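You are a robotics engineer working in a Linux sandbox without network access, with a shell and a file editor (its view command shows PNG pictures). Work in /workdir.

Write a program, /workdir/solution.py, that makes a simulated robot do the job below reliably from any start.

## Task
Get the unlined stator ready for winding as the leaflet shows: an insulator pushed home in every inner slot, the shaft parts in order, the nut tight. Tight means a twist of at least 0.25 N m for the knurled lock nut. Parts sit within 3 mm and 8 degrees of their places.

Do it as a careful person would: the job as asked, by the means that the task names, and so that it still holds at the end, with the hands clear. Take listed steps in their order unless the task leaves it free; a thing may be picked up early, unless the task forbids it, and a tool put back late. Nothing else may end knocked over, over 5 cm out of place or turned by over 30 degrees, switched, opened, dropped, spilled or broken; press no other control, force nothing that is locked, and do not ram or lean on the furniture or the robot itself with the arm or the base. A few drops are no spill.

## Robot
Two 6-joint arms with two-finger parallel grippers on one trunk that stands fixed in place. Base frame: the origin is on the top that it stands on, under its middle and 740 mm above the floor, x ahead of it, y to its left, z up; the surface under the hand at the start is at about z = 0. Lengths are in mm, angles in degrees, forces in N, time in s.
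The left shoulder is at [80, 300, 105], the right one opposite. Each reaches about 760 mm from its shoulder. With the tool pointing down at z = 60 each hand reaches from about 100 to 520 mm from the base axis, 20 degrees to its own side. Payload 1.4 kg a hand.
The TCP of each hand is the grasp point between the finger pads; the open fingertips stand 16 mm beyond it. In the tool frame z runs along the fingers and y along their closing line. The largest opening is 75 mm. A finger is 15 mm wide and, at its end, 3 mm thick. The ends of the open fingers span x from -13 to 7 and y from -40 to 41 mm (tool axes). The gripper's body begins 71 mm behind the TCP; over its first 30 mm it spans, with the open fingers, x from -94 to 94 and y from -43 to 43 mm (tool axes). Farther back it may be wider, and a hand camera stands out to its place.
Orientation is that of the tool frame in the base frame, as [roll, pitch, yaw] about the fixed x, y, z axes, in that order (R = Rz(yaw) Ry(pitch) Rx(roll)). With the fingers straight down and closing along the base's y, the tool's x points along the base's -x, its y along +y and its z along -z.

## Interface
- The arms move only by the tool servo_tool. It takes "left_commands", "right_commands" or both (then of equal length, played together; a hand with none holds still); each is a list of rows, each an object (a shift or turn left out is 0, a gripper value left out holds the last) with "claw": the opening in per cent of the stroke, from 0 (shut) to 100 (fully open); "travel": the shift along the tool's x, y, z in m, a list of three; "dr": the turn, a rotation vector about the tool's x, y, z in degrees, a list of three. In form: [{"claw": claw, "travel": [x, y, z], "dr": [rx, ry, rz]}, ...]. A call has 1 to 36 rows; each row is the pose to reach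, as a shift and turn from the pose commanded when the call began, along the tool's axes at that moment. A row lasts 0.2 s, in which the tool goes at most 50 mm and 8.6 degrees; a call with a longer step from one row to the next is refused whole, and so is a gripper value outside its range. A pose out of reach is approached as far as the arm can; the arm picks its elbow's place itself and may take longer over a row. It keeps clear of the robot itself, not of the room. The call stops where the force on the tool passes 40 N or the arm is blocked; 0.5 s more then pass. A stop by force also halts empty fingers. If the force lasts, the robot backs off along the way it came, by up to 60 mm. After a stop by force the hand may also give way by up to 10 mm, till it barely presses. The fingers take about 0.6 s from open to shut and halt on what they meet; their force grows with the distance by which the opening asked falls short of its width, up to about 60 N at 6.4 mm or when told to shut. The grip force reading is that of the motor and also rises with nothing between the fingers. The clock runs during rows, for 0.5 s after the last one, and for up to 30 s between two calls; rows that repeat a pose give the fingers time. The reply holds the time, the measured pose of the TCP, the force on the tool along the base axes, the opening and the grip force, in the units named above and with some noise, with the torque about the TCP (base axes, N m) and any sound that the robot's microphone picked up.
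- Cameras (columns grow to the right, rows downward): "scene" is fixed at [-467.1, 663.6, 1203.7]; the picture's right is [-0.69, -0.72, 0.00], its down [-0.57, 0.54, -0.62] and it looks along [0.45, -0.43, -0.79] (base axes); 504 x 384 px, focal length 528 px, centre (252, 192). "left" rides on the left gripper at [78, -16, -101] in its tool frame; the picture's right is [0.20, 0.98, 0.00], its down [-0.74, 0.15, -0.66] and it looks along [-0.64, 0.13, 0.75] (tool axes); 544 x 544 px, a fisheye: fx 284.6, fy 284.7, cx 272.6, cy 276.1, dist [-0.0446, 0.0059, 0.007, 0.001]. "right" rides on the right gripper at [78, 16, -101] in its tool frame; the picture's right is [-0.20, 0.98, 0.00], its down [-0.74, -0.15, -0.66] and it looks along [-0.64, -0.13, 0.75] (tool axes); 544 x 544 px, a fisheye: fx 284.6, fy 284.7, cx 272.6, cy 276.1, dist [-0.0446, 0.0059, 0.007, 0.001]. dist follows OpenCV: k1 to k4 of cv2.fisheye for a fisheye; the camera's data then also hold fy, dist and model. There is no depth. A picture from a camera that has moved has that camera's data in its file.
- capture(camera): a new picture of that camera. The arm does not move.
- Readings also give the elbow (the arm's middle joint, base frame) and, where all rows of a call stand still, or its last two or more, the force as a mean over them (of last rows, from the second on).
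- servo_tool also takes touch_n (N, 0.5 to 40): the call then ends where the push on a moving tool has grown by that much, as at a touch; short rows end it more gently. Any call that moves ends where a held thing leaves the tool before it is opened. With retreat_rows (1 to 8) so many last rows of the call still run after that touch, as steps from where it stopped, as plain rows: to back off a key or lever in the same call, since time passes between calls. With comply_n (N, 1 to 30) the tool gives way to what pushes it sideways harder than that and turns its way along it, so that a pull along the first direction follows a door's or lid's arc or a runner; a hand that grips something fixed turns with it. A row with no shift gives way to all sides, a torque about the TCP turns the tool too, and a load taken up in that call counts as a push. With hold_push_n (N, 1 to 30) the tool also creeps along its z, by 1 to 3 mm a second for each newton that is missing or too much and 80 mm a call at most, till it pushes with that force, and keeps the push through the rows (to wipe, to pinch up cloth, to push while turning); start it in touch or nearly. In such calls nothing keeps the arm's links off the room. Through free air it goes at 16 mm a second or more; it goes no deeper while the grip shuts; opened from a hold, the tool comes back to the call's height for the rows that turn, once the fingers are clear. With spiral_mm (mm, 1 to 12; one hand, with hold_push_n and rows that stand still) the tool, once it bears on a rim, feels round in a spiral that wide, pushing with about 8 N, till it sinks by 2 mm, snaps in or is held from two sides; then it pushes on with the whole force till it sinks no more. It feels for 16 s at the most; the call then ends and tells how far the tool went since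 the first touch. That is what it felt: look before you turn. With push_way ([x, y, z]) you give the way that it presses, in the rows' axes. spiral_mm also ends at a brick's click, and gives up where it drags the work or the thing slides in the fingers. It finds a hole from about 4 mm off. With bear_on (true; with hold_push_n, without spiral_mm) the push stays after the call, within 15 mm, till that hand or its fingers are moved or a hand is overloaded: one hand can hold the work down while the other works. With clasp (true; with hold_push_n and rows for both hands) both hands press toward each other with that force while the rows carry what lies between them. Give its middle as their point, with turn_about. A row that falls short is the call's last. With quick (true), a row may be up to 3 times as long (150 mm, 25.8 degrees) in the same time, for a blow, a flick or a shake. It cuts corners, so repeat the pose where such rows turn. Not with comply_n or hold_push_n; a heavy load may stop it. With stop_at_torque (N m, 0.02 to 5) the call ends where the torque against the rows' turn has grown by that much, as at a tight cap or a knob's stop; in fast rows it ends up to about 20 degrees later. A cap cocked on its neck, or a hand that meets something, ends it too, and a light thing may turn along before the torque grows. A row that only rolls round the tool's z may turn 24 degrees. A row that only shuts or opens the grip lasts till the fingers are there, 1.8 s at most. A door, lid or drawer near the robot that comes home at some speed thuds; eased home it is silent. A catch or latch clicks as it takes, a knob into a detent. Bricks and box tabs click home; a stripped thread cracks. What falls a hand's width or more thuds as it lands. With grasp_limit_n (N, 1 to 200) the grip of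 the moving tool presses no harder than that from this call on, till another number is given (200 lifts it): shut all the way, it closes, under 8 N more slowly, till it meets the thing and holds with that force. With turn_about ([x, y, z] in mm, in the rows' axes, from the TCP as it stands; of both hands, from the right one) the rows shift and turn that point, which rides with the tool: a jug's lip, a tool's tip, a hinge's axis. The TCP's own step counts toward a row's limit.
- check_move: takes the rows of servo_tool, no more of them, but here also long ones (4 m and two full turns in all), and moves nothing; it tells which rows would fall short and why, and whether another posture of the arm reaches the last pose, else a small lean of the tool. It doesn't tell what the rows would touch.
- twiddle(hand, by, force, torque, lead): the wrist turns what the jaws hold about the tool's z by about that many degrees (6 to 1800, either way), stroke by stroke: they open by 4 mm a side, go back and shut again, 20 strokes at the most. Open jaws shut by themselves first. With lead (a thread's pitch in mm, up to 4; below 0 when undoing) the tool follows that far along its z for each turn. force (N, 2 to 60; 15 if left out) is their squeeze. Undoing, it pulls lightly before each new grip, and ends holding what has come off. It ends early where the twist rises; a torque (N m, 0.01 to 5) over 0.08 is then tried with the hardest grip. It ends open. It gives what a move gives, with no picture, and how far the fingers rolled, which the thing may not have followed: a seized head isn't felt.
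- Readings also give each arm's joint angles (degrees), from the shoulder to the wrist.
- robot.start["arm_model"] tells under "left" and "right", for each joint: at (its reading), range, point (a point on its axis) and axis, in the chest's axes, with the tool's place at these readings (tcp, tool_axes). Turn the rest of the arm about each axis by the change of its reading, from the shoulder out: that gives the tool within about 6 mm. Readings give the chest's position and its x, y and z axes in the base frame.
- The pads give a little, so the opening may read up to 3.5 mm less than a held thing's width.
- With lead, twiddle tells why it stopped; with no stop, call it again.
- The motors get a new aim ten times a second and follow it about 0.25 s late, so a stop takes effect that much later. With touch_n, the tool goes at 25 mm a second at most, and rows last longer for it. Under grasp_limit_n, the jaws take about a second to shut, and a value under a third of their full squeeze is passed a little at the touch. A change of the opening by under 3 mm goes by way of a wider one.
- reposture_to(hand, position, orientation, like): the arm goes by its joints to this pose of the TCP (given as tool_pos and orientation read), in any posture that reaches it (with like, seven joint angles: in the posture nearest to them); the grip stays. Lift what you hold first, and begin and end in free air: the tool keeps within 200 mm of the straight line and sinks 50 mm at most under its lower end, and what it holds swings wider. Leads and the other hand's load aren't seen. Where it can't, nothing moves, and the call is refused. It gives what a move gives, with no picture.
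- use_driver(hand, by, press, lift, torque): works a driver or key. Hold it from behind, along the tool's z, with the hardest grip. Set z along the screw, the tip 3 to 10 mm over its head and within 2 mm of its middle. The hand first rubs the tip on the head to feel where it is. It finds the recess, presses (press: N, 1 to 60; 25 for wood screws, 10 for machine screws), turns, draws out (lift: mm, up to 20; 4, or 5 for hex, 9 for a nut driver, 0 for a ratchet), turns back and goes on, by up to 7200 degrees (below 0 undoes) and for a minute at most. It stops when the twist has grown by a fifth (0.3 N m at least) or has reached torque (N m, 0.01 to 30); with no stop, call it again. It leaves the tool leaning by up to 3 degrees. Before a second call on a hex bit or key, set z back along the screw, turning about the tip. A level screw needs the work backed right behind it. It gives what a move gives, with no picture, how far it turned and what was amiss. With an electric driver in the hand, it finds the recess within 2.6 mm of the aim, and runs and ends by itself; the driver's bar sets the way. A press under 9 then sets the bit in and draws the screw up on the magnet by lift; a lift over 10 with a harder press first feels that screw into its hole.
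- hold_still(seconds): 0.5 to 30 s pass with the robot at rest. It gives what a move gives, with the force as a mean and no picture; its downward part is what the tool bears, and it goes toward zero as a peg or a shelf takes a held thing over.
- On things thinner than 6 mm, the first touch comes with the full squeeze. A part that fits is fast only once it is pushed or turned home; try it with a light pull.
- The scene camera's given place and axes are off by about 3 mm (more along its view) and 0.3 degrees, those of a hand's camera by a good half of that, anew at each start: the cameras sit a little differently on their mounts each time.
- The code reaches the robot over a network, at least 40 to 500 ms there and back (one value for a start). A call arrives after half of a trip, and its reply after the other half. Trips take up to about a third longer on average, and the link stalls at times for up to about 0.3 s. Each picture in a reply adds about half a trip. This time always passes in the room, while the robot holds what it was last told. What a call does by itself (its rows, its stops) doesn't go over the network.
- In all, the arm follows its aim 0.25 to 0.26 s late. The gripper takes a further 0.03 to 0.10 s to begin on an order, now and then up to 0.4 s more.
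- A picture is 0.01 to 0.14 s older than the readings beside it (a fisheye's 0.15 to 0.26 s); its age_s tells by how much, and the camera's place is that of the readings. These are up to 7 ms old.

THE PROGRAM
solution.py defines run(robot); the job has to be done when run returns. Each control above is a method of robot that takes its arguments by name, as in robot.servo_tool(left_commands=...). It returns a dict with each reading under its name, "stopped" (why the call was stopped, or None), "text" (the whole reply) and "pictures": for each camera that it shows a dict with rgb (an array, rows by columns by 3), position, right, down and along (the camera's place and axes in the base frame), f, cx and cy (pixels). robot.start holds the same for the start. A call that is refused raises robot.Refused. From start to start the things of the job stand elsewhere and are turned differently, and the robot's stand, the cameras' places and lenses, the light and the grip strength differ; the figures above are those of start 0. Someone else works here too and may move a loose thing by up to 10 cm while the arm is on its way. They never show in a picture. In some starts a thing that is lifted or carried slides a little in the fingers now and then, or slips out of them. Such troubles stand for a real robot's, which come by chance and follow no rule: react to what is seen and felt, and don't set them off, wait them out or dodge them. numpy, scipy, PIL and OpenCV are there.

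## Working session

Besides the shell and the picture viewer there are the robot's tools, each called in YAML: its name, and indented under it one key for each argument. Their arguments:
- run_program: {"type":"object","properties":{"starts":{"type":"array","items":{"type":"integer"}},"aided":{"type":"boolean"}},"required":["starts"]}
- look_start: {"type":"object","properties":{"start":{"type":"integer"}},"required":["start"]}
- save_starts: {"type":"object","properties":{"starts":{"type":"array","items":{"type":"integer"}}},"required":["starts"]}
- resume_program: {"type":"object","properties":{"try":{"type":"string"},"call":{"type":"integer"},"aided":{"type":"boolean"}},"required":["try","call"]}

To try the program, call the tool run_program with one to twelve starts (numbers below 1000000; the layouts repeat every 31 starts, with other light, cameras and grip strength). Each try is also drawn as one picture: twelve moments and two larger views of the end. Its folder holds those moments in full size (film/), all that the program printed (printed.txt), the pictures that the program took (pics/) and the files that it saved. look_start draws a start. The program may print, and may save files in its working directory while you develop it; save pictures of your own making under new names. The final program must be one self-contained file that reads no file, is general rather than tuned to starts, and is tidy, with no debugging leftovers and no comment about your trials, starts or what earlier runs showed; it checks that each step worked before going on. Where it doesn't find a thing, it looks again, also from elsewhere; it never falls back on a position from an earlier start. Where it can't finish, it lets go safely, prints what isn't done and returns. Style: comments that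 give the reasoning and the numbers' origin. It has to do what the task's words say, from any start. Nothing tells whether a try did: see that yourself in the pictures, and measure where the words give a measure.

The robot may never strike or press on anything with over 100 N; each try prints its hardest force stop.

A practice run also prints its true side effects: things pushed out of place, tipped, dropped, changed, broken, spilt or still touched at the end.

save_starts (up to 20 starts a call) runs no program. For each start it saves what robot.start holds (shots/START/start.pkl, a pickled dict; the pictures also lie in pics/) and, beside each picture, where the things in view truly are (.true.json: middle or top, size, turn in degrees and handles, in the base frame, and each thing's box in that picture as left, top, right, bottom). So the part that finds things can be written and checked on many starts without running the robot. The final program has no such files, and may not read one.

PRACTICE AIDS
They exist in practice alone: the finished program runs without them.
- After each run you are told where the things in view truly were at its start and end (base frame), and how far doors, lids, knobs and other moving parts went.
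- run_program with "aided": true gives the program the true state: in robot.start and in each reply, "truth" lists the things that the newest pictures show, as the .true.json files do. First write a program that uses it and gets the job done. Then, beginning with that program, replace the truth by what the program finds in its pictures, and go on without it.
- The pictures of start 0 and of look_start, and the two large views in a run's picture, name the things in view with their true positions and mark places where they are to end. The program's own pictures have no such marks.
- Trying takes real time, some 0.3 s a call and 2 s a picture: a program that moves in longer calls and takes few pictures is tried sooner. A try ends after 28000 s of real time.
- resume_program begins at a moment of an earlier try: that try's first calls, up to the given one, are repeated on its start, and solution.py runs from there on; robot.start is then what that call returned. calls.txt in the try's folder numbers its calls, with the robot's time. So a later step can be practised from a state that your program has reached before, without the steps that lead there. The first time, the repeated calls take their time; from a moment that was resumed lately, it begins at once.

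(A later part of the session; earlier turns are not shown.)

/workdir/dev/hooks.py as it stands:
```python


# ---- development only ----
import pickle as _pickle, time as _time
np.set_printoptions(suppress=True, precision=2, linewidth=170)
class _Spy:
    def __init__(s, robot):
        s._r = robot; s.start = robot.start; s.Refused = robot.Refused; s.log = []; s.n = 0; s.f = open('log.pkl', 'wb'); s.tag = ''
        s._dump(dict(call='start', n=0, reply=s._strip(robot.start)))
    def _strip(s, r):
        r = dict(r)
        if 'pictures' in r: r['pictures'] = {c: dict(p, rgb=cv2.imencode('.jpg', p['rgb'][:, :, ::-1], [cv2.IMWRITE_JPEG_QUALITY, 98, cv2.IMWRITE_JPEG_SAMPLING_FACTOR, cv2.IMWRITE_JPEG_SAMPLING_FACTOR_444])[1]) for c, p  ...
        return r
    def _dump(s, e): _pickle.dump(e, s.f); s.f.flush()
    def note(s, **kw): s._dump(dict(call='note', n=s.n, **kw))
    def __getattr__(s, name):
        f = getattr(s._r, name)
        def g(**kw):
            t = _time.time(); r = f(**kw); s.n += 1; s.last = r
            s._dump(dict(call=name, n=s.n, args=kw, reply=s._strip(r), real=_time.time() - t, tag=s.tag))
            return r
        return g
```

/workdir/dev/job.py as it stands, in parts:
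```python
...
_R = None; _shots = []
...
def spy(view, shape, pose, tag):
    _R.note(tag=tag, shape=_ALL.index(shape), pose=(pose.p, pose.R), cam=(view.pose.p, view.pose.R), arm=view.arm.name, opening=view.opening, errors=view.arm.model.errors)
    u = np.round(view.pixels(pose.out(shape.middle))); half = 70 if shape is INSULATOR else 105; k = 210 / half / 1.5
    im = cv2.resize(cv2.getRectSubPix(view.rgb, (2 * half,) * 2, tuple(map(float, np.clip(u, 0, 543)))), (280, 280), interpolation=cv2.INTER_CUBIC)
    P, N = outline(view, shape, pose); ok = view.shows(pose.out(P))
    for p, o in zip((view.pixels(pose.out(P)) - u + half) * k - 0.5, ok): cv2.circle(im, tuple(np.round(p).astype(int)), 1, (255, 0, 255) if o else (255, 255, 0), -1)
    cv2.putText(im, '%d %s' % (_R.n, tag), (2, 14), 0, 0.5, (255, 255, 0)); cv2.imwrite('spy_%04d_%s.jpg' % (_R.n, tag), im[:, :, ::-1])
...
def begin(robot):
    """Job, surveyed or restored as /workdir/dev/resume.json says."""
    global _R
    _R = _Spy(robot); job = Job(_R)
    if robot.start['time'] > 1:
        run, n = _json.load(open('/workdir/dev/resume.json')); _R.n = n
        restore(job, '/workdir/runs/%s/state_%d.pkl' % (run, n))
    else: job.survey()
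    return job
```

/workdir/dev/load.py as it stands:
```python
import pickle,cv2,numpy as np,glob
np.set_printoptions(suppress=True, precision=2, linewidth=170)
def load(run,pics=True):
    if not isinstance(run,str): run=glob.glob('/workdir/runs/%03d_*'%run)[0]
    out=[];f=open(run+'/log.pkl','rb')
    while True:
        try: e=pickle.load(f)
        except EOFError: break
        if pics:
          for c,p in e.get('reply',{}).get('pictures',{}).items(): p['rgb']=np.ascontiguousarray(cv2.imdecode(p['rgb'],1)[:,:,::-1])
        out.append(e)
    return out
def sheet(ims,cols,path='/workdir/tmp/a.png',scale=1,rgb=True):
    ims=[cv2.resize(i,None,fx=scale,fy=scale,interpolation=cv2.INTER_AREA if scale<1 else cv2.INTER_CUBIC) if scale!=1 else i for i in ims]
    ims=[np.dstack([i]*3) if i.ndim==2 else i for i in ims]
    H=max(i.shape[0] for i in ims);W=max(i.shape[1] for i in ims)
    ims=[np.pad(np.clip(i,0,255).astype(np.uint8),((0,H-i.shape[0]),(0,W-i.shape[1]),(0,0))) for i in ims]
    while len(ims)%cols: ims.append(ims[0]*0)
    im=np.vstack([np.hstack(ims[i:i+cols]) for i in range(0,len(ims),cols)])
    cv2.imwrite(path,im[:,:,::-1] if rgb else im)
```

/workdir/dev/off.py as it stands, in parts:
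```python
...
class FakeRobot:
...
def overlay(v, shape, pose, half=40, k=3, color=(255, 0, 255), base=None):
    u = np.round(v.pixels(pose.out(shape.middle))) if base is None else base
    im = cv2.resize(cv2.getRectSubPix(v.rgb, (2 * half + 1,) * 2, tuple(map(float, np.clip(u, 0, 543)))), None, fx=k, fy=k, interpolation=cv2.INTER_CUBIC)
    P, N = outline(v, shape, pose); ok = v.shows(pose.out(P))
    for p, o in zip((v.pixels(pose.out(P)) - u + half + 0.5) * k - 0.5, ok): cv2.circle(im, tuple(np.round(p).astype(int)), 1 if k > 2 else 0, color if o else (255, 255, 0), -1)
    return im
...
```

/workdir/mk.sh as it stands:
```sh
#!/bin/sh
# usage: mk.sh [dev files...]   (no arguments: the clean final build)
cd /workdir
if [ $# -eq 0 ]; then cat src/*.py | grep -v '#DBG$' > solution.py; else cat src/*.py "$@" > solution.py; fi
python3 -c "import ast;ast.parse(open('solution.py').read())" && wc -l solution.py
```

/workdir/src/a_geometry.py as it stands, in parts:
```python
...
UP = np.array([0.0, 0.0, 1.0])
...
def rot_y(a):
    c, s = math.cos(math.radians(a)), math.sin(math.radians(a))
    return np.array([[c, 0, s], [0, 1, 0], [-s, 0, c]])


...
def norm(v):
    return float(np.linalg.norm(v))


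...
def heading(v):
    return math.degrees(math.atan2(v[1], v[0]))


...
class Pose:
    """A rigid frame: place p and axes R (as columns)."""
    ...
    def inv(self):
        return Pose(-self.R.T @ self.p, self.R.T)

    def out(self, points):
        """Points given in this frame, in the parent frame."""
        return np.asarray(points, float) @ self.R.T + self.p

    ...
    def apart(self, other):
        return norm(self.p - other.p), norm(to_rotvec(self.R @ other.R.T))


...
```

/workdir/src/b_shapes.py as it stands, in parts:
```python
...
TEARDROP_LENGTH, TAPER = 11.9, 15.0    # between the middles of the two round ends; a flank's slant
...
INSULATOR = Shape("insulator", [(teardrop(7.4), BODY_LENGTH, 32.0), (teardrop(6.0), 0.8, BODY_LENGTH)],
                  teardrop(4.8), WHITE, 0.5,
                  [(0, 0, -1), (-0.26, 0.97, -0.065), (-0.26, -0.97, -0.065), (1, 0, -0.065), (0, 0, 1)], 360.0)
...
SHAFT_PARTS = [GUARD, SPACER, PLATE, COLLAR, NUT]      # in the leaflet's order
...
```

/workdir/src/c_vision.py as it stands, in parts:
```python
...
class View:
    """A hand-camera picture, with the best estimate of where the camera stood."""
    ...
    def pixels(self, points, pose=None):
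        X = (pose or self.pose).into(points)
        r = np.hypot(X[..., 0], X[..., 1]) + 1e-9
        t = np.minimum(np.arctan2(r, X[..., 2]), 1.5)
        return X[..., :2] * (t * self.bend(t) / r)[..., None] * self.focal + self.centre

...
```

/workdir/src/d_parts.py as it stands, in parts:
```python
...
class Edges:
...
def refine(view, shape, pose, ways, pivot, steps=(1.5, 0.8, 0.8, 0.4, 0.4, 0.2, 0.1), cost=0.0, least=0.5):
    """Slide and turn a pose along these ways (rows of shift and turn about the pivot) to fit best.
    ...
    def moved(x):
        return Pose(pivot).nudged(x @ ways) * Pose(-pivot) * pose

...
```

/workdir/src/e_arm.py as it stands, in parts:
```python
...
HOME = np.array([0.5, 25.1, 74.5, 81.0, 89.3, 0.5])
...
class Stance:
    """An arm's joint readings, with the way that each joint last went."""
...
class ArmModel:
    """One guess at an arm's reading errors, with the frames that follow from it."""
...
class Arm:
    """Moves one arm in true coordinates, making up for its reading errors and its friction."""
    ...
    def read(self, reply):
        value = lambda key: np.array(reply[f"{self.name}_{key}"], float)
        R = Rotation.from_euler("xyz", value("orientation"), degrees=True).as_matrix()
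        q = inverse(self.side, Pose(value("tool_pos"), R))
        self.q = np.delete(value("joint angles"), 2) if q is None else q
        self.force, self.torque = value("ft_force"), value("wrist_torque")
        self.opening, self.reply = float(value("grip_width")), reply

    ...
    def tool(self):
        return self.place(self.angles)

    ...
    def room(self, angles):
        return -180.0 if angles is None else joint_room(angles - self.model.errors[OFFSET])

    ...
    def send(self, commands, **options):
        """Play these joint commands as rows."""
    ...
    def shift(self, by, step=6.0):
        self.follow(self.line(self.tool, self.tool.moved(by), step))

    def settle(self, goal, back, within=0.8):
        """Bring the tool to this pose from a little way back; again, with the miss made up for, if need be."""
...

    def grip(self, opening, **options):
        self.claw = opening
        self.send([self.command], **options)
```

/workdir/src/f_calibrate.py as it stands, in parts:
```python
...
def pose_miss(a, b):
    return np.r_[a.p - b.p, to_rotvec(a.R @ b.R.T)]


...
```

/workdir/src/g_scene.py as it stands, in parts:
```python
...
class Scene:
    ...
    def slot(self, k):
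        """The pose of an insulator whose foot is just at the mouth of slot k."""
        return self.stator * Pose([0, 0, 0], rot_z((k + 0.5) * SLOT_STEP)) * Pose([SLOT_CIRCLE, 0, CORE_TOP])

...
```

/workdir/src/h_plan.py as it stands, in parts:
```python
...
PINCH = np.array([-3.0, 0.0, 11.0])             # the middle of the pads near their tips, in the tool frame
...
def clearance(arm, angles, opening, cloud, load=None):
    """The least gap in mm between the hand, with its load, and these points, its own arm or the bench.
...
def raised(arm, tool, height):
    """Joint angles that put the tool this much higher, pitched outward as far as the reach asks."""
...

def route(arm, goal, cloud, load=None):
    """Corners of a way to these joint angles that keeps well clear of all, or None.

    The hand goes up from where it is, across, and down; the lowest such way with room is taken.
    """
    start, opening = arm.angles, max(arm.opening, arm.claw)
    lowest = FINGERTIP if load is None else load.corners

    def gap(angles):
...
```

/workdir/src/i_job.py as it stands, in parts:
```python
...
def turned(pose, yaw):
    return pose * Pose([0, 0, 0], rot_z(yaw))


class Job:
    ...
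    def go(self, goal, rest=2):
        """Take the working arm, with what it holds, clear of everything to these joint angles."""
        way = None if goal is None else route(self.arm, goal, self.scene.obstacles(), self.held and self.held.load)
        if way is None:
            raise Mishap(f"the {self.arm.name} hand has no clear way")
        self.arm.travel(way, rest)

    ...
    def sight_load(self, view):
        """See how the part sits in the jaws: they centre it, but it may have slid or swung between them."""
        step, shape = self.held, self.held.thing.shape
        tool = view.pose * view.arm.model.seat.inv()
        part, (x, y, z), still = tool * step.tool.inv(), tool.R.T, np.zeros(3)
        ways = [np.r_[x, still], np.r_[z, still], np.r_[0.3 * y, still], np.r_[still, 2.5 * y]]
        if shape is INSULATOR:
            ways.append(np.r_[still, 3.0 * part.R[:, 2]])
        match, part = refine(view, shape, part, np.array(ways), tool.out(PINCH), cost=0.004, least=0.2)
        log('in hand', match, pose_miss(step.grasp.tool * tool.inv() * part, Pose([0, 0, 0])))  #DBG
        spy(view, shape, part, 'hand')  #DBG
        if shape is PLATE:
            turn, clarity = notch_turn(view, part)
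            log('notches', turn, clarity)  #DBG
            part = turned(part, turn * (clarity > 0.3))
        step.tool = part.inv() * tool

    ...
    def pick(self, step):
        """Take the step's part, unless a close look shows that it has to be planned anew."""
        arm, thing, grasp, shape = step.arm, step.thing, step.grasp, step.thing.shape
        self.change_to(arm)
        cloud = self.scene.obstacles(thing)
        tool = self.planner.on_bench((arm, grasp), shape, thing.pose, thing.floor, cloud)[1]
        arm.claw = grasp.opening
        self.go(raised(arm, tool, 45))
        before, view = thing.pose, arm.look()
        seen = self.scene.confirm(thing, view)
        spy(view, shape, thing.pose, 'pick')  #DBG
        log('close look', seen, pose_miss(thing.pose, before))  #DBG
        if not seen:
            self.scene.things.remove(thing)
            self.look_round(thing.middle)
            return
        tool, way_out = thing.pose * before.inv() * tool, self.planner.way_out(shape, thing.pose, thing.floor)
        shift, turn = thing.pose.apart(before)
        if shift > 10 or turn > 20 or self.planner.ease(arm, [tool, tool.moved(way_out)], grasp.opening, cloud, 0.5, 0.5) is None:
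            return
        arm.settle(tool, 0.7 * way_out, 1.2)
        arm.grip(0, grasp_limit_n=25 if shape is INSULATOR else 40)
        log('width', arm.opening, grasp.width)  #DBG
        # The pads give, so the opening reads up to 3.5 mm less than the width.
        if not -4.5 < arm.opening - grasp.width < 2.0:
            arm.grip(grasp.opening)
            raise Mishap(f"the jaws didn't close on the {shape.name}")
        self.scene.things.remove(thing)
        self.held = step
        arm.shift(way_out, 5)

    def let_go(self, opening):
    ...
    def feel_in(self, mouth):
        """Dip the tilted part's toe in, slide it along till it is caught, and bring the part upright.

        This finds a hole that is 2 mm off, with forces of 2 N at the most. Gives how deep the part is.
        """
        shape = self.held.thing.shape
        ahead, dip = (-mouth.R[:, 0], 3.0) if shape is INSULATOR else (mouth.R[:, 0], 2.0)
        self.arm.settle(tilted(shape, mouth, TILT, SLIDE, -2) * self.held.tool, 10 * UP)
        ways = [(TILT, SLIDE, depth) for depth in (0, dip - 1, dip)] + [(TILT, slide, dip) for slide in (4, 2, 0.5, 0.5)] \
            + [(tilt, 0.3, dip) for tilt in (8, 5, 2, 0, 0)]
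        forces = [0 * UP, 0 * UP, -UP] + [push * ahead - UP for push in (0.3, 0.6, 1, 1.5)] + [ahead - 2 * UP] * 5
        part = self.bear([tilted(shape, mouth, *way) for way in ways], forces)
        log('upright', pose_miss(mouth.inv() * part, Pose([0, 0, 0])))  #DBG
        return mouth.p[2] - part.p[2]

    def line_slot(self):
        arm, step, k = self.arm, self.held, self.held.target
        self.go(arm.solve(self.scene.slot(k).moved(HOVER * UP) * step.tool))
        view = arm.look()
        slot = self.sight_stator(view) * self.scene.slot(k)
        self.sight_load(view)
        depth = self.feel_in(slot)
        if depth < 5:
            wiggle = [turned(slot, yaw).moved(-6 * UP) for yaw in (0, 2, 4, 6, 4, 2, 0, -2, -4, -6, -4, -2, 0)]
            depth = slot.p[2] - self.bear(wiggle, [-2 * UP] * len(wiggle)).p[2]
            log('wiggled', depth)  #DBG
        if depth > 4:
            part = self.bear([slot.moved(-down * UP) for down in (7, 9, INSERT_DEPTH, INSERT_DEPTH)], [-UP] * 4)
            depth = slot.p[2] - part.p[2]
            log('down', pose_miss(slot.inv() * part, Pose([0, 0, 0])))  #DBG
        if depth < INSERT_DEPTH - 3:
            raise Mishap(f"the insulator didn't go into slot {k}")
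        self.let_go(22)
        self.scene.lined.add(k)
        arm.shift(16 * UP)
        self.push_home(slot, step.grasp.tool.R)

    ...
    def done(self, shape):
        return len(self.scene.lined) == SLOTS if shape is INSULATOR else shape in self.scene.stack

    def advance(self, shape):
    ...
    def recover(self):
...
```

run_program:
  starts: [0,5]
  aided: true

```text
start 0: the program crashed; ended at 290 s after 147 calls; force stops 0; side effects: lin ins is still touched; picture: runs/016_start0/film.png
truly, at the start (base frame, mm): slot insulator middle [141.0, 460.0, 16.0], turned 78.0 degrees; slot insulator middle [182.0, 381.0, 16.0], turned -119.0 degrees; slot insulator middle [305.0, 354.0, 16.0], turned 147.0 degrees; slot insulator middle [238.0, 327.0, 28.0], turned -4.0 degrees; slot insulator middle [322.0, 295.0, 16.0], turned -4.0 degrees; slot insulator middle [234.0, 259.0, 28.0], turned -4.0 degrees; slot insulator middle [399.0, 237.0, 16.0], turned -169.0 degrees; slot insulator middle [396.0, 28.0, 16.0], turned 84.0 degrees; slot insulator middle [289.0, -61.0, 16.0], turned -75.0 degrees; slot insulator middle [164.0, -15.0, 28.0], turned 163.0 degrees; slot insulator middle [140.0, -52.0, 28.0], turned -11.0 degrees; slot insulator middle [134.0, -86.0, 28.0], turned -11.0 degrees; slot insulator middle [104.0, -146.0, 28.0], turned -13.0 degrees; slot insulator middle [106.0, -186.0, 16.0], turned -143.0 degrees; red hub guard middle [338.0, 477.0, 6.0], turned -139.0 degrees; brass shaft spacer middle [351.0, 247.0, 17.0], turned 120.0 degrees
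truly, at the end (base frame, mm): slot insulator middle [249.0, 61.0, 73.0], turned -141.0 degrees; slot insulator middle [182.0, 381.0, 16.0], turned -119.0 degrees; slot insulator middle [305.0, 354.0, 16.0], turned 147.0 degrees; slot insulator middle [264.0, 51.0, 115.0], turned -109.0 degrees; slot insulator middle [321.0, 119.0, 73.0], turned 38.0 degrees; slot insulator middle [304.0, 132.0, 73.0], turned 65.0 degrees; slot insulator middle [399.0, 237.0, 16.0], turned -169.0 degrees; slot insulator middle [396.0, 28.0, 16.0], turned 84.0 degrees; slot insulator middle [289.0, -61.0, 16.0], turned -75.0 degrees; slot insulator middle [164.0, -15.0, 28.0], turned 163.0 degrees; slot insulator middle [140.0, -52.0, 28.0], turned -11.0 degrees; slot insulator middle [134.0, -86.0, 28.0], turned -11.0 degrees; slot insulator middle [104.0, -146.0, 28.0], turned -13.0 degrees; slot insulator middle [106.0, -186.0, 16.0], turned -143.0 degrees; red hub guard middle [338.0, 477.0, 6.0], turned -139.0 degrees; brass shaft spacer middle [351.0, 247.0, 17.0], turned 120.0 degrees
118 settle 1.73 [-0.1  0.2 -0.5  0.3 -0.1 -0.1] [-0.1  0.2 -0.4  0.  -0.1  0.1]
    119 settle 0.91 [ 0.  -0.4  0.3 -0.1  0.1 -0.1] [-0.1  0.2 -0.4  0.  -0.1  0.1]
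    120 width 14.0 14.8
    123 lock 13 [-0.5  0.   0.1]
    123 in hand 0.73 [-0.2  0.3  1.   0.  -0.3 -2.7]
    124 settle 0.93 [ 0.1 -0.2  0.1  0.2  0.3  0.2] [ 0.1  0.  -0.3  0.2  0.1  0.3]
    125 settle 0.26 [-0.  -0.3  0.3 -0.3 -0.1 -0.2] [ 0.1  0.  -0.3  0.2  0.1  0.3]
    126 upright [ 0.4 -0.7 -5.1  0.3 -0.2 -0.1]
    127 down [  0.3  -0.9 -10.7   0.2  -0.3  -0.1]
    131 pushed [0.1 1.9 0.6] left -0.6
STEP n=132 t=254 insulator [237.2 327.9  27.6] up left yaw 0 lean 0 -> 9
    134 match 0.78
    134 close look True [ 2.2 -0.7  0.   0.   0.  -1.2]
    135 settle 1.34 [-0.3  0.1  0.2 -0.2 -0.2 -0.6] [-0.2  0.2 -0.1 -0.1 -0.1 -0.2]
    136 settle 0.73 [ 0.2 -0.   0.  -0.   0.1  0.4] [-0.2  0.2 -0.1 -0.1 -0.1 -0.2]
    137 width 13.9 14.8
    140 lock 14 [-0.   0.2  0.5]
    140 in hand 0.5 [ 1.6 -0.   0.9 -0.  -1.3 -5.4]
    141 settle 2.96 [ 0.2 -0.5  0.1  0.2 -0.2 -0. ] [-0.1 -0.3 -0.1  0.1 -0.3 -0.3]
    142 settle 0.92 [ 0.2  0.2 -0.1 -0.1  0.4  0.4] [ 0.1 -0.2 -0.1  0.1  0.   0. ]
    143 settle 0.9 [-0.1  0.1 -0.1 -0.  -0.   0.1] [ 0.  -0.1 -0.2  0.1  0.   0. ]
    144 settle 0.47 [-0.1 -0.1  0.  -0.1 -0.3 -0.1] [ 0.  -0.1 -0.2  0.1  0.   0. ]
    145 upright [-4.1 -2.9 -3.3 -0.6  1.2  0.1]
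    146 wiggled 3.37
MISHAP the insulator didn't go into slot 9
Traceback (most recent call last):
  File "solution.py", line 1847, in run
    try: job.advance(shape)
         ~~~~~~~~~~~^^^^^^^
  File "solution.py", line 1748, in advance
    self.thread()
    ~~~~~~~~~~~^^
  File "solution.py", line 1691, in thread
    costs = self.planner.on_shaft(arm, step.tool, shape, np.arange(SLOTS) * SLOT_STEP)
  File "solution.py", line 1346, in on_shaft
    seat, cloud, costs = self.scene.seat(shape), self.scene.fixtures(), {}
                         ~~~~~~~~~~~~~~~^^^^^^^
  File "solution.py", line 938, in seat
    return self.stator.moved((CORE_TOP + sum(s.height for s in SHAFT_PARTS[:SHAFT_PARTS.index(shape)])) * UP)
                                                                            ~~~~~~~~~~~~~~~~~^^^^^^^
ValueError: <<run_path>.Shape object at 0x7f4941a44590> is not in list

start 5: the program crashed; ended at 248 s after 111 calls; force stops 0; side effects: lin ins is still touched; picture: runs/016_start5/film.png
truly, at the start (base frame, mm): slot insulator middle [267.0, 356.0, 16.0], turned 36.0 degrees; slot insulator middle [365.0, 276.0, 16.0], turned -165.0 degrees; slot insulator middle [231.0, 256.0, 28.0], turned 0.0 degrees; slot insulator middle [414.0, 232.0, 16.0], turned -46.0 degrees; slot insulator middle [178.0, 179.0, 16.0], turned -25.0 degrees; slot insulator middle [132.0, 48.0, 16.0], turned 5.0 degrees; slot insulator middle [149.0, -90.0, 16.0], turned 25.0 degrees; slot insulator middle [282.0, -126.0, 6.0], turned -65.0 degrees; slot insulator middle [335.0, -150.0, 16.0], turned 149.0 degrees; slot insulator middle [235.0, -249.0, 28.0], turned 0.0 degrees; slot insulator middle [235.0, -283.0, 28.0], turned 0.0 degrees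; slot insulator middle [296.0, -341.0, 11.0], turned -4.0 degrees; slot insulator middle [361.0, -316.0, 16.0], turned -170.0 degrees; slot insulator middle [171.0, -394.0, 6.0], turned 2.0 degrees; red hub guard middle [373.0, 140.0, 6.0], turned 155.0 degrees; brass shaft spacer middle [299.0, 194.0, 17.0], turned -78.0 degrees
truly, at the end (base frame, mm): slot insulator middle [267.0, 356.0, 16.0], turned 36.0 degrees; slot insulator middle [248.0, 19.0, 111.0], turned 147.0 degrees; slot insulator middle [231.0, 256.0, 28.0], turned 0.0 degrees; slot insulator middle [414.0, 232.0, 16.0], turned -46.0 degrees; slot insulator middle [178.0, 179.0, 16.0], turned -25.0 degrees; slot insulator middle [132.0, 48.0, 16.0], turned 5.0 degrees; slot insulator middle [149.0, -90.0, 16.0], turned 25.0 degrees; slot insulator middle [282.0, -126.0, 6.0], turned -65.0 degrees; slot insulator middle [235.0, -249.0, 28.0], turned 0.0 degrees; slot insulator middle [235.0, -283.0, 28.0], turned 0.0 degrees; slot insulator middle [296.0, -341.0, 11.0], turned -4.0 degrees; slot insulator middle [361.0, -316.0, 16.0], turned -170.0 degrees; slot insulator middle [171.0, -394.0, 6.0], turned 2.0 degrees; red hub guard middle [373.0, 140.0, 6.0], turned 155.0 degrees; brass shaft spacer middle [299.0, 194.0, 17.0], turned -78.0 degrees; green index plate middle [148.0, -457.0, 5.0], turned 56.0 degrees
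e 0.9 [ 0.2 -0.2  0.   0.   0.3  0. ] [0. 0. 0. 0. 0. 0.]
    82 width 14.1 14.8
    85 lock 11 [0.8 0.5 0.8]
    85 in hand 0.42 [ 3.2 -0.2  1.1  0.  -3.5 -2.1]
    86 settle 0.64 [ 0.  -0.4  0.4 -0.3  0.  -0.1] [0. 0. 0. 0. 0. 0.]
    87 upright [-3.2 -0.2 -2.  -0.   0.4  0.2]
    88 wiggled 3.33
MISHAP the insulator didn't go into slot 5
    91 lock 10 [ 0.4 -0.   0.8]
    91 in hand 0.31 [ 2.3 -0.   1.   0.1 -2.5 -4.8]
    92 settle 0.65 [-0.  -0.2  0.2 -0.3 -0.  -0.1] [0. 0. 0. 0. 0. 0.]
    93 upright [-3.5 -0.1 -2.4 -0.2  0.6  0.4]
    94 wiggled 3.24
MISHAP the insulator didn't go into slot 5
    97 lock 11 [ 0.3 -0.   0.7]
    97 in hand 0.36 [ 2.   0.2  1.   0.  -2.3 -3.6]
    98 settle 0.49 [ 0.  -0.1  0.  -0.   0.   0.2] [0. 0. 0. 0. 0. 0.]
    99 upright [-2.5  2.3 -1.1  0.3  0.5 -0.1]
    100 wiggled 3.75
MISHAP the insulator didn't go into slot 5
    103 lock 11 [ 0.2 -0.1  0.9]
    103 in hand 0.38 [ 1.   0.4 -0.5 -0.1 -1.   0.3]
    104 settle 2.29 [ 0.  -0.1 -0.3  0.1  0.1 -0.3] [ 0.  -0.1 -0.3  0.1  0.1 -0.3]
    105 settle 2.5 [ 0.1  0.2  0.3 -0.3  0.3  0.4] [ 0.1  0.  -0.1 -0.1  0.3 -0. ]
    106 settle 1.16 [-0.1 -0.1 -0.2  0.2 -0.2 -0.1] [ 0.  -0.  -0.1  0.   0.2 -0.1]
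    107 settle 1.59 [-0.1 -0.3  0.  -0.  -0.2 -0.1] [-0.  -0.2 -0.1  0.   0.  -0.1]
    108 upright [-1.2 -0.8 -2.4 -0.   0.1  0.2]
    109 wiggled 6.01
    110 down [-2.3  1.  -6.3  0.   0.4 -0.1]
MISHAP the insulator didn't go into slot 5
Traceback (most recent call last):
  File "solution.py", line 1847, in run
    try: job.advance(shape)
         ~~~~~~~~~~~^^^^^^^
  File "solution.py", line 1748, in advance
    self.thread()
    ~~~~~~~~~~~^^
  File "solution.py", line 1691, in thread
    costs = self.planner.on_shaft(arm, step.tool, shape, np.arange(SLOTS) * SLOT_STEP)
  File "solution.py", line 1346, in on_shaft
    seat, cloud, costs = self.scene.seat(shape), self.scene.fixtures(), {}
                         ~~~~~~~~~~~~~~~^^^^^^^
  File "solution.py", line 938, in seat
    return self.stator.moved((CORE_TOP + sum(s.height for s in SHAFT_PARTS[:SHAFT_PARTS.index(shape)])) * UP)
                                                                            ~~~~~~~~~~~~~~~~~^^^^^^^
ValueError: <<run_path>.Shape object at 0x7fc880b0c590> is not in list
```

```bash
cd /workdir && cat > dev/spy.py <<'EOF'
import sys,glob,cv2,numpy as np
exec(open('/workdir/dev/load.py').read())
fs=[]
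tag=sys.argv[1]
for r in sys.argv[2:]:
    r,*rng=r.split(':'); lo,hi=(int(rng[0]),int(rng[1])) if rng else (0,9999)
    for d in sorted(glob.glob('/workdir/runs/'+r)):
        fs+=[f for f in sorted(glob.glob(d+'/spy_*%s*.jpg'%(tag if tag!='all' else ''))) if lo<=int(f.split('spy_')[1][:4])<=hi]
print(len(fs)); sheet([cv2.imread(f) for f in fs[:28]],min(7,len(fs)),rgb=False,scale=0.8 if len(fs)>12 else 1)
EOF
python3 dev/spy.py all '016_*'; grep -v settle runs/016_start0/printed.txt | head -42; grep -v settle runs/016_start5/printed.txt | head -6
```

```text
13
    78 sightings [10, 7] stator [285.2  89.9   0. ]
STEP n=78 t=105 insulator [140.3 461.2  15.6] up left yaw 0 lean 0 -> 8
    80 match 0.83
    80 close look True [-0.1 -0.2  0.   0.   0.   2.2]
    82 width 13.7 14.8
    86 lock 14 [-0.1  0.1  0.1]
    86 in hand 0.64 [ 0.6  0.3  1.2  0.  -1.5 -3.6]
    90 upright [ 0.3  1.2 -4.   0.5  0.2 -0.1]
    91 wiggled 10.04
    92 down [  1.3   1.5 -10.2  -0.    0.   -0.2]
    96 pushed [-1.2 -0.4  0.6] left -0.65
STEP n=97 t=187 insulator [321.9 295.8  15.6] up left yaw 0 lean 0 -> 1
    99 match 0.81
    99 close look True [ 0.5 -0.1  0.   0.   0.   4.6]
    101 width 13.8 14.8
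    104 lock 14 [-0.2  0.4  0. ]
    104 in hand 0.67 [ 1.5  0.3  2.5  0.  -1.5 -0.9]
    109 upright [-0.2  0.1 -8.   0.2 -0.3 -0.1]
    110 down [  0.8  -0.7 -13.2   0.1  -0.3  -0.2]
    114 pushed [0.1 1.1 0.6] left -0.58
STEP n=115 t=224 insulator [233.8 259.9  27.6] up left yaw 0 lean 0 -> 2
    117 match 0.78
    117 close look True [ 1.2 -0.5  0.   0.   0.   1.2]
    120 width 14.0 14.8
    123 lock 13 [-0.5  0.   0.1]
    123 in hand 0.73 [-0.2  0.3  1.   0.  -0.3 -2.7]
    126 upright [ 0.4 -0.7 -5.1  0.3 -0.2 -0.1]
    127 down [  0.3  -0.9 -10.7   0.2  -0.3  -0.1]
    131 pushed [0.1 1.9 0.6] left -0.6
STEP n=132 t=254 insulator [237.2 327.9  27.6] up left yaw 0 lean 0 -> 9
    134 match 0.78
    134 close look True [ 2.2 -0.7  0.   0.   0.  -1.2]
    137 width 13.9 14.8
    140 lock 14 [-0.   0.2  0.5]
    140 in hand 0.5 [ 1.6 -0.   0.9 -0.  -1.3 -5.4]
    145 upright [-4.1 -2.9 -3.3 -0.6  1.2  0.1]
    146 wiggled 3.37
MISHAP the insulator didn't go into slot 9
Traceback (most recent call last):
STEP n=78 t=129 insulator [367.2 276.7  15.6] up left yaw 180 lean 34 -> 5
    80 match 0.75
    80 close look True [ 3.2  1.4  0.   0.   0.  -1.2]
    82 width 14.1 14.8
    85 lock 11 [0.8 0.5 0.8]
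```

View /workdir/tmp/a.png

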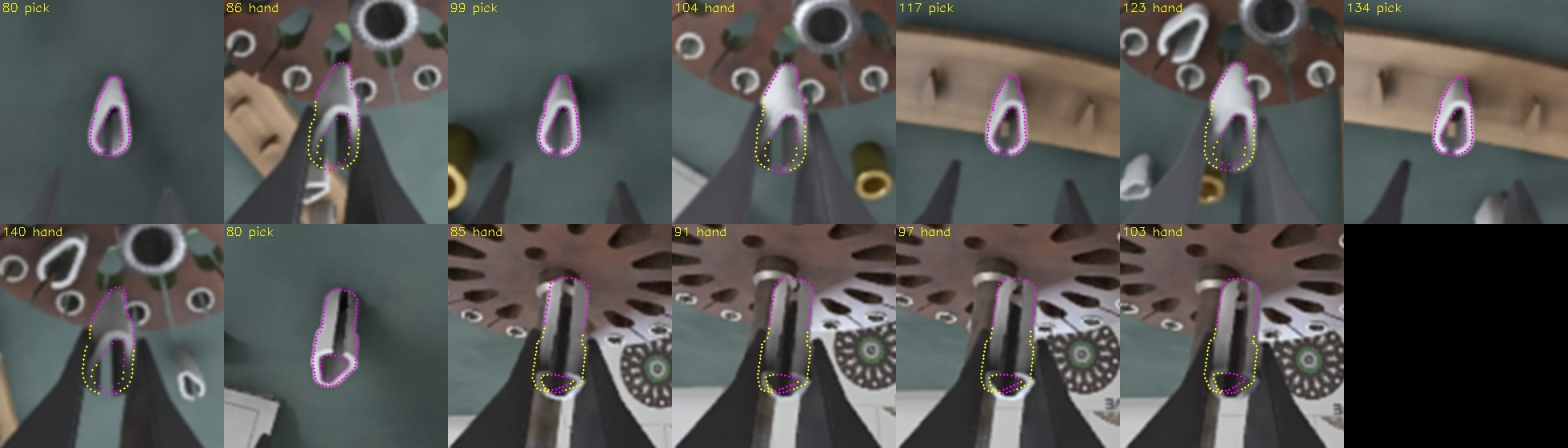

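```bash
cd /workdir && export OMP_NUM_THREADS=1 && cat >> dev/off.py <<'EOF'

_ALL = SHAFT_PARTS + [INSULATOR]
def log(*a): pass
def spy(*a): pass
class _A: pass
def notes(pattern, tag):
    """(run, n, view, shape, pose, truth) for each spy note."""
    for run in sorted(glob.glob('/workdir/runs/' + pattern)):
        L = load(run, pics=False); last = None
        for e in L:
            if e['call'] == 'capture': last = e
            if e['call'] == 'note' and e.get('tag') == tag and 'cam' in e:
                a = _A(); a.name = e['arm']; a.side = 1 if a.name == 'left' else -1; a.model = ArmModel(a.side, e['errors']); a.opening = e['opening']
                p = dict(last['reply']['pictures'][a.name]); p['rgb'] = np.ascontiguousarray(cv2.imdecode(p['rgb'], 1)[:, :, ::-1])
                v = View(p, a, Stance(a.side, HOME, np.zeros(6))); v.pose = Pose(*e['cam']); shape = _ALL[e['shape']]; pose = Pose(*e['pose']); v.note = e
                c = pose.out(shape.middle); tr = [t for t in last['reply'].get('truth', []) if norm(t['centre'] - c) < 12]
                yield os.path.basename(run), e['n'], v, shape, pose, tr[0] if tr else None
EOF
cat > tmp/q2.py <<'EOF'
exec(open('dev/off.py').read())
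ims=[]
for run,n,v,shape,pose,t in notes('016_*','pick'):
    print('pick',run,n,pose.out(shape.middle),round(heading(pose.R[:,0]),1),t and (t['centre'],t['yaw'],t['tilt']))
for run,n,v,shape,pose,t in notes('016_*','hand'):
    print(run,n,pose.out(shape.middle),round(heading(pose.R[:,0]),1),round(math.degrees(math.acos(pose.R[2,2])),1),t and (t['centre'],t['yaw'],t['tilt'],t['foot_top_z']))
    if n in (86,140,85,103): ims.append(overlay(v,shape,pose,55,4))
sheet(ims,4)
EOF
python3 tmp/q2.py
```

```text
pick 016_start0 80 [140.4  460.98  15.6 ] 77.6 ([141.0, 460.0, 16.0], 78.0, 0)
pick 016_start0 99 [322.36 295.29  15.6 ] -2.0 ([322.0, 295.0, 16.0], -4.0, 0)
pick 016_start0 117 [235.   259.26  27.6 ] -2.8 ([234.0, 259.0, 28.0], -4.0, 0)
pick 016_start0 134 [239.36 327.28  27.6 ] -5.2 ([239.0, 327.0, 28.0], -3.0, 0)
pick 016_start5 80 [370.38 278.01  15.6 ] -165.6 ([365.0, 276.0, 16.0], -165.0, 0)
016_start0 86 [249.21  62.38 131.1 ] -144.8 1.5 ([250.0, 63.0, 132.0], -140.0, 0, [116.0, 148.0])
016_start0 104 [319.79 116.12 133.63] 37.4 1.3 ([319.0, 116.0, 134.0], 37.0, 1, [117.0, 150.0])
016_start0 123 [304.71 131.89 131.2 ] 61.4 0.3 ([304.0, 131.0, 132.0], 64.0, 1, [116.0, 149.0])
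016_start0 140 [265.45  48.78 129.89] -121.6 1.5 ([266.0, 50.0, 132.0], -115.0, 1, [116.0, 148.0])
016_start5 85 [247.37  17.91 129.23] 138.7 3.8 ([244.0, 21.0, 131.0], 151.0, 2, [114.0, 147.0])
016_start5 91 [251.02  18.28 128.7 ] 138.6 1.0 ([248.0, 22.0, 130.0], 154.0, 6, [113.0, 147.0])
016_start5 97 [250.76  17.81 128.66] 142.6 0.1 ([247.0, 21.0, 130.0], 157.0, 5, [113.0, 147.0])
016_start5 103 [251.4   18.56 125.95] 145.2 1.1 ([247.0, 22.0, 128.0], 151.0, 6, [111.0, 145.0])
```

View /workdir/tmp/a.png

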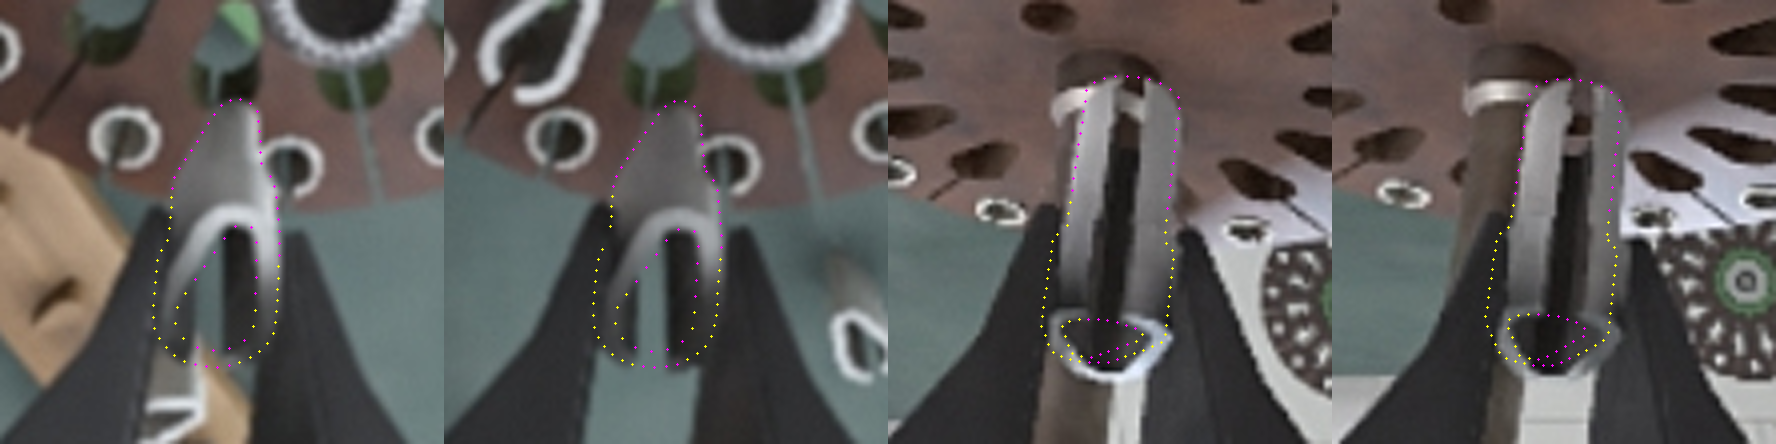

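```bash
cd /workdir && export OMP_NUM_THREADS=1 && cat > tmp/q3.py <<'EOF'
exec(open('dev/off.py').read())
run=glob.glob('/workdir/runs/'+sys.argv[1])[0];L=load(run,False);arm=sys.argv[2];lo,hi=int(sys.argv[3]),int(sys.argv[4])
st=pickle.load(open(sorted(glob.glob(run+'/state_*'))[0],'rb'))
rb=FakeRobot();rb.start=L[0]['reply'];a=Arm(rb,arm);a.model=ArmModel(a.side,st['arms'][arm][0])
for e in L:
    if e['call'] in('servo_tool',) and lo<=e['n']<=hi:
        a.read(e['reply']);T=a.tool;p=T.out(PINCH)
        tr=[(t['centre'],t['yaw'],t['tilt']) for t in e['reply'].get('truth',[]) if norm(t['centre']-p)<35]
        print(e['n'],e['reply']['time'],len(e['args'].get(arm+'_commands',[])),'pinch',p,'w',a.opening,'F',a.force,tr)
EOF
python3 tmp/q3.py 016_start0 left 79 96;python3 tmp/q3.py 016_start0 left 133 147
```

```text
79 148.9 6 pinch [141.89 465.96  73.03] w 32.0 F [1.2 1.2 2. ] []
81 151.7 10 pinch [140.92 464.04  27.46] w 32.0 F [ 0.9 -0.5  1.9] [([141.0, 460.0, 16.0], 78.0, 0)]
82 153.4 1 pinch [141.43 464.06  26.56] w 13.7 F [0.2 0.6 1.5] [([140.0, 460.0, 16.0], 78.0, 0)]
83 155.0 5 pinch [141.34 464.19  50.96] w 13.7 F [-0.1 -2.5 -3.2] [([140.0, 461.0, 40.0], 78.0, 0)]
84 163.2 36 pinch [278.03  92.28 235.88] w 13.7 F [-2.9  4.6 -6.2] [([282.0, 96.0, 226.0], -126.0, 16)]
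85 165.4 8 pinch [247.09  59.79 141.95] w 13.7 F [ 0.4 -0.7  2.8] [([250.0, 63.0, 132.0], -140.0, 0)]
87 167.8 8 pinch [246.13  59.21 109.09] w 13.7 F [ 1.5 -2.9  0.7] [([247.0, 62.0, 98.0], -137.0, 10)]
88 169.8 7 pinch [245.35  59.15 111.33] w 13.7 F [ 1.8 -2.7  0.6] [([246.0, 62.0, 100.0], -137.0, 10)]
89 171.8 7 pinch [245.1   58.52 109.77] w 13.7 F [-1.3 -0.4  2. ] [([246.0, 61.0, 99.0], -137.0, 10)]
90 175.0 13 pinch [245.58  57.49 101.57] w 13.7 F [ 1.  -0.2  3.3] [([249.0, 61.0, 92.0], -137.0, 2)]
91 178.4 14 pinch [245.59  57.56  95.58] w 13.7 F [-0.7  1.3 -1. ] [([249.0, 61.0, 86.0], -139.0, 2)]
92 180.0 5 pinch [245.92  57.14  95.28] w 13.7 F [ 1.1 -2.4  3.5] [([249.0, 61.0, 86.0], -138.0, 2)]
93 181.0 1 pinch [244.93  58.96  92.91] w 21.7 F [-0.1 -0.5  1.9] [([249.0, 61.0, 73.0], -141.0, 0)]
94 182.2 3 pinch [244.52  58.51 109.23] w 21.7 F [ 0.6 -0.6 -2.5] []
95 183.6 4 pinch [254.07  66.47 111.84] w 3.5 F [-0.9  0.2  0.2] []
96 186.0 9 pinch [254.31  65.98  93.07] w 3.5 F [-0.3 -2.7 12.3] [([249.0, 61.0, 73.0], -142.0, 0)]
133 257.5 12 pinch [241.91 328.31  86.86] w 31.9 F [ 1.8 -0.4  2.2] []
135 260.4 11 pinch [243.71 326.47  40.67] w 31.9 F [ 0.  -1.3  2.4] [([239.0, 327.0, 28.0], -3.0, 0)]
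136 263.1 10 pinch [243.45 327.74  39.37] w 31.9 F [-0.8 -2.2  1.7] [([239.0, 327.0, 28.0], -3.0, 0)]
137 264.9 1 pinch [242.9  327.31  37.77] w 13.9 F [ 1.6 -1.2  2.6] [([238.0, 328.0, 28.0], -5.0, 1)]
138 266.4 5 pinch [242.44 327.63  62.16] w 13.8 F [ 0.5 -0.6 -2.3] [([239.0, 329.0, 52.0], -5.0, 2)]
139 273.8 32 pinch [265.39  45.83 141.02] w 13.8 F [-0.5 -0.7  1.1] [([266.0, 50.0, 132.0], -115.0, 1)]
141 276.2 8 pinch [266.49  45.31 108.47] w 13.8 F [ 2.7 -3.7  2.6] [([266.0, 48.0, 98.0], -109.0, 10)]
142 278.2 7 pinch [264.1   45.76 111.52] w 13.8 F [ 1.8 -2.9  1.8] [([263.0, 49.0, 101.0], -109.0, 11)]
143 280.2 7 pinch [263.59  45.53 110.25] w 13.8 F [-1.2  0.5  2.3] [([263.0, 48.0, 101.0], -109.0, 11)]
144 282.2 7 pinch [264.52  45.95 110.08] w 13.8 F [-2.1  1.3  0.6] [([264.0, 49.0, 100.0], -109.0, 10)]
145 285.4 13 pinch [263.03  49.55 103.17] w 13.8 F [-2.   3.2 -1.3] [([264.0, 54.0, 94.0], -109.0, 2)]
146 288.8 14 pinch [263.25  47.21 102.94] w 13.8 F [-1.   0.3  3.2] [([263.0, 52.0, 94.0], -109.0, 1)]
147 290.2 4 pinch [263.82  47.52 124.04] w 13.8 F [-2.4  3.6 -1.7] [([264.0, 51.0, 115.0], -109.0, 0)]
```

```bash
cd /workdir && python3 - <<'EOF'
s=open('src/e_arm.py').read()
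s=s.replace('''    def grip(self, opening, **options):
        self.claw = opening
        self.send([self.command], **options)
''','''    def grip(self, opening, **options):
        """Work the jaws, with the command set where the arm is, as it creeps toward any other."""
        self.claw = opening
        self.send([self.q + self.trim], **options)
''')
open('src/e_arm.py','w').write(s)

s=open('src/h_plan.py').read()
s=s.replace('''def route(''','''def overlook(arm, tool, opening, cloud):
    """Joint angles over a grasp from which the camera looks down on the part, as steeply as there is room."""
    lean = math.degrees(math.asin(-tool.R[2, 0]))
    for back in np.arange(lean - 10, 0, -8):
        angles = raised(arm, tool * Pose(PINCH, rot_y(back)) * Pose(-PINCH), 45)
        if angles is not None and clearance(arm, angles, opening, cloud) > 12:
            return angles
    return raised(arm, tool, 45)


def route(''')
open('src/h_plan.py','w').write(s)

s=open('src/i_job.py').read()
s=s.replace('''        self.go(raised(arm, tool, 45))
        before''','''        self.go(overlook(arm, tool, grasp.opening, cloud))
        before''')
s=s.replace('''        arm.settle(tool, 0.7 * way_out, 1.2)
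''','''        if arm.tool.apart(tool)[1] > 8:
            self.go(raised(arm, tool, 35), 0)
        arm.settle(tool, 0.7 * way_out, 1.2)
''')
s=s.replace('''        self.held = step
        arm.shift(way_out, 5)
''','''        # The part is held as far off as the hand stood, except across the jaws, which centre it.
        off = tool.inv() * arm.tool
        self.held, step.tool = step, grasp.tool * Pose(off.p * [1, 0, 1], off.R)
        arm.shift(way_out, 5)
''')
s=s.replace('''        ways = [np.r_[x, still], np.r_[z, still], np.r_[0.3 * y, still], np.r_[still, 2.5 * y]]
        if shape is INSULATOR:
            ways.append(np.r_[still, 3.0 * part.R[:, 2]])
        match, part = refine(view, shape, part, np.array(ways), tool.out(PINCH), cost=0.004, least=0.2)
''','''        # Its distance from the camera hardly shows in a picture, and is left as the grasp gave it.
        across = np.cross(y, part.out(shape.middle) - view.pose.p)
        ways = [np.r_[across / norm(across), still], np.r_[0.6 * y, still], np.r_[still, 2.5 * y]]
        log('prior', pose_miss(step.grasp.tool * tool.inv() * part, Pose([0, 0, 0])))  #DBG
        spy(view, shape, part, 'prior')  #DBG
        match, part = refine(view, shape, part, np.array(ways), tool.out(PINCH), cost=0.004, least=0.2)
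''')
s=s.replace("(-mouth.R[:, 0], 3.0) if shape is INSULATOR else (mouth.R[:, 0], 2.0)","(-mouth.R[:, 0], 4.0) if shape is INSULATOR else (mouth.R[:, 0], 3.0)")
s=s.replace("for depth in (0, dip - 1, dip)]","for depth in (0, dip - 1.5, dip)]")
s=s.replace('''        if depth < 5:
            wiggle = [turned(slot, yaw).moved(-6 * UP) for yaw in (0, 2, 4, 6, 4, 2, 0, -2, -4, -6, -4, -2, 0)]
''','''        if depth < 5:
            # The narrow end is caught, so a turn about it brings the wide end over the slot.
            toe = Pose([-TEARDROP_LENGTH, 0, 0])
            wiggle = [(turned(slot * toe, yaw) * toe.inv()).moved(-6 * UP) for yaw in (0, 3, 6, 8, 5, 2, 0, -3, -6, -8, -5, -2, 0)]
''')
open('src/i_job.py','w').write(s)

s=open('dev/job.py').read()
s=s.replace('''        run, n = _json.load(open('/workdir/dev/resume.json')); _R.n = n
''','''        def off(c):
            for line in open('/workdir/runs/%s/log.pkl' % c[0], 'rb') and [0]:
                f = open('/workdir/runs/%s/log.pkl' % c[0], 'rb')
                while True:
                    e = _pickle.load(f)
                    if e['n'] == c[1] and 'reply' in e: return sum(norm(np.array(e['reply'][k]) - robot.start[k]) for k in ('left_tool_pos', 'right_tool_pos')) + abs(e['reply']['time'] - robot.start['time'])
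        run, n = min(_json.load(open('/workdir/dev/resume.json')), key=off); _R.n = n; print('resumed', run, n, off((run, n)))
''')
s=s.replace("if 'tag' in","if 'tag' in").replace("    u = np.round(view.pixels(pose.out(shape.middle))); half","    if tag == 'prior': return\n    u = np.round(view.pixels(pose.out(shape.middle))); half")
open('dev/job.py','w').write(s)
EOF
cat > dev/r1.py <<'EOF'
def attempt(job, shape):
    for i in range(3):
        try: job.advance(shape); 
        except Mishap as m: print('MISHAP', m); job.recover()
        if job.held is None: return
    raise SystemExit
def run(robot):
    job = begin(robot)
    try:
        for i in range(2 if job.scene.stator.p[1] > 50 else 6): attempt(job, INSULATOR)
        for shape in SHAFT_PARTS:
            for i in range(4):
                if job.done(shape): break
                attempt(job, shape)
    except SystemExit: pass
EOF
echo '[["016_start0",78],["016_start5",78]]' > dev/resume.json; ./mk.sh dev/hooks.py dev/job.py dev/r1.py; sed -n 76,80p runs/016_start0/calls.txt | cut -c1-150
```

```text
1876 solution.py
76 120.7 s servo_tool
77 120.7 s capture
78 127.1 s servo_tool
79 148.9 s servo_tool
80 148.9 s capture
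```

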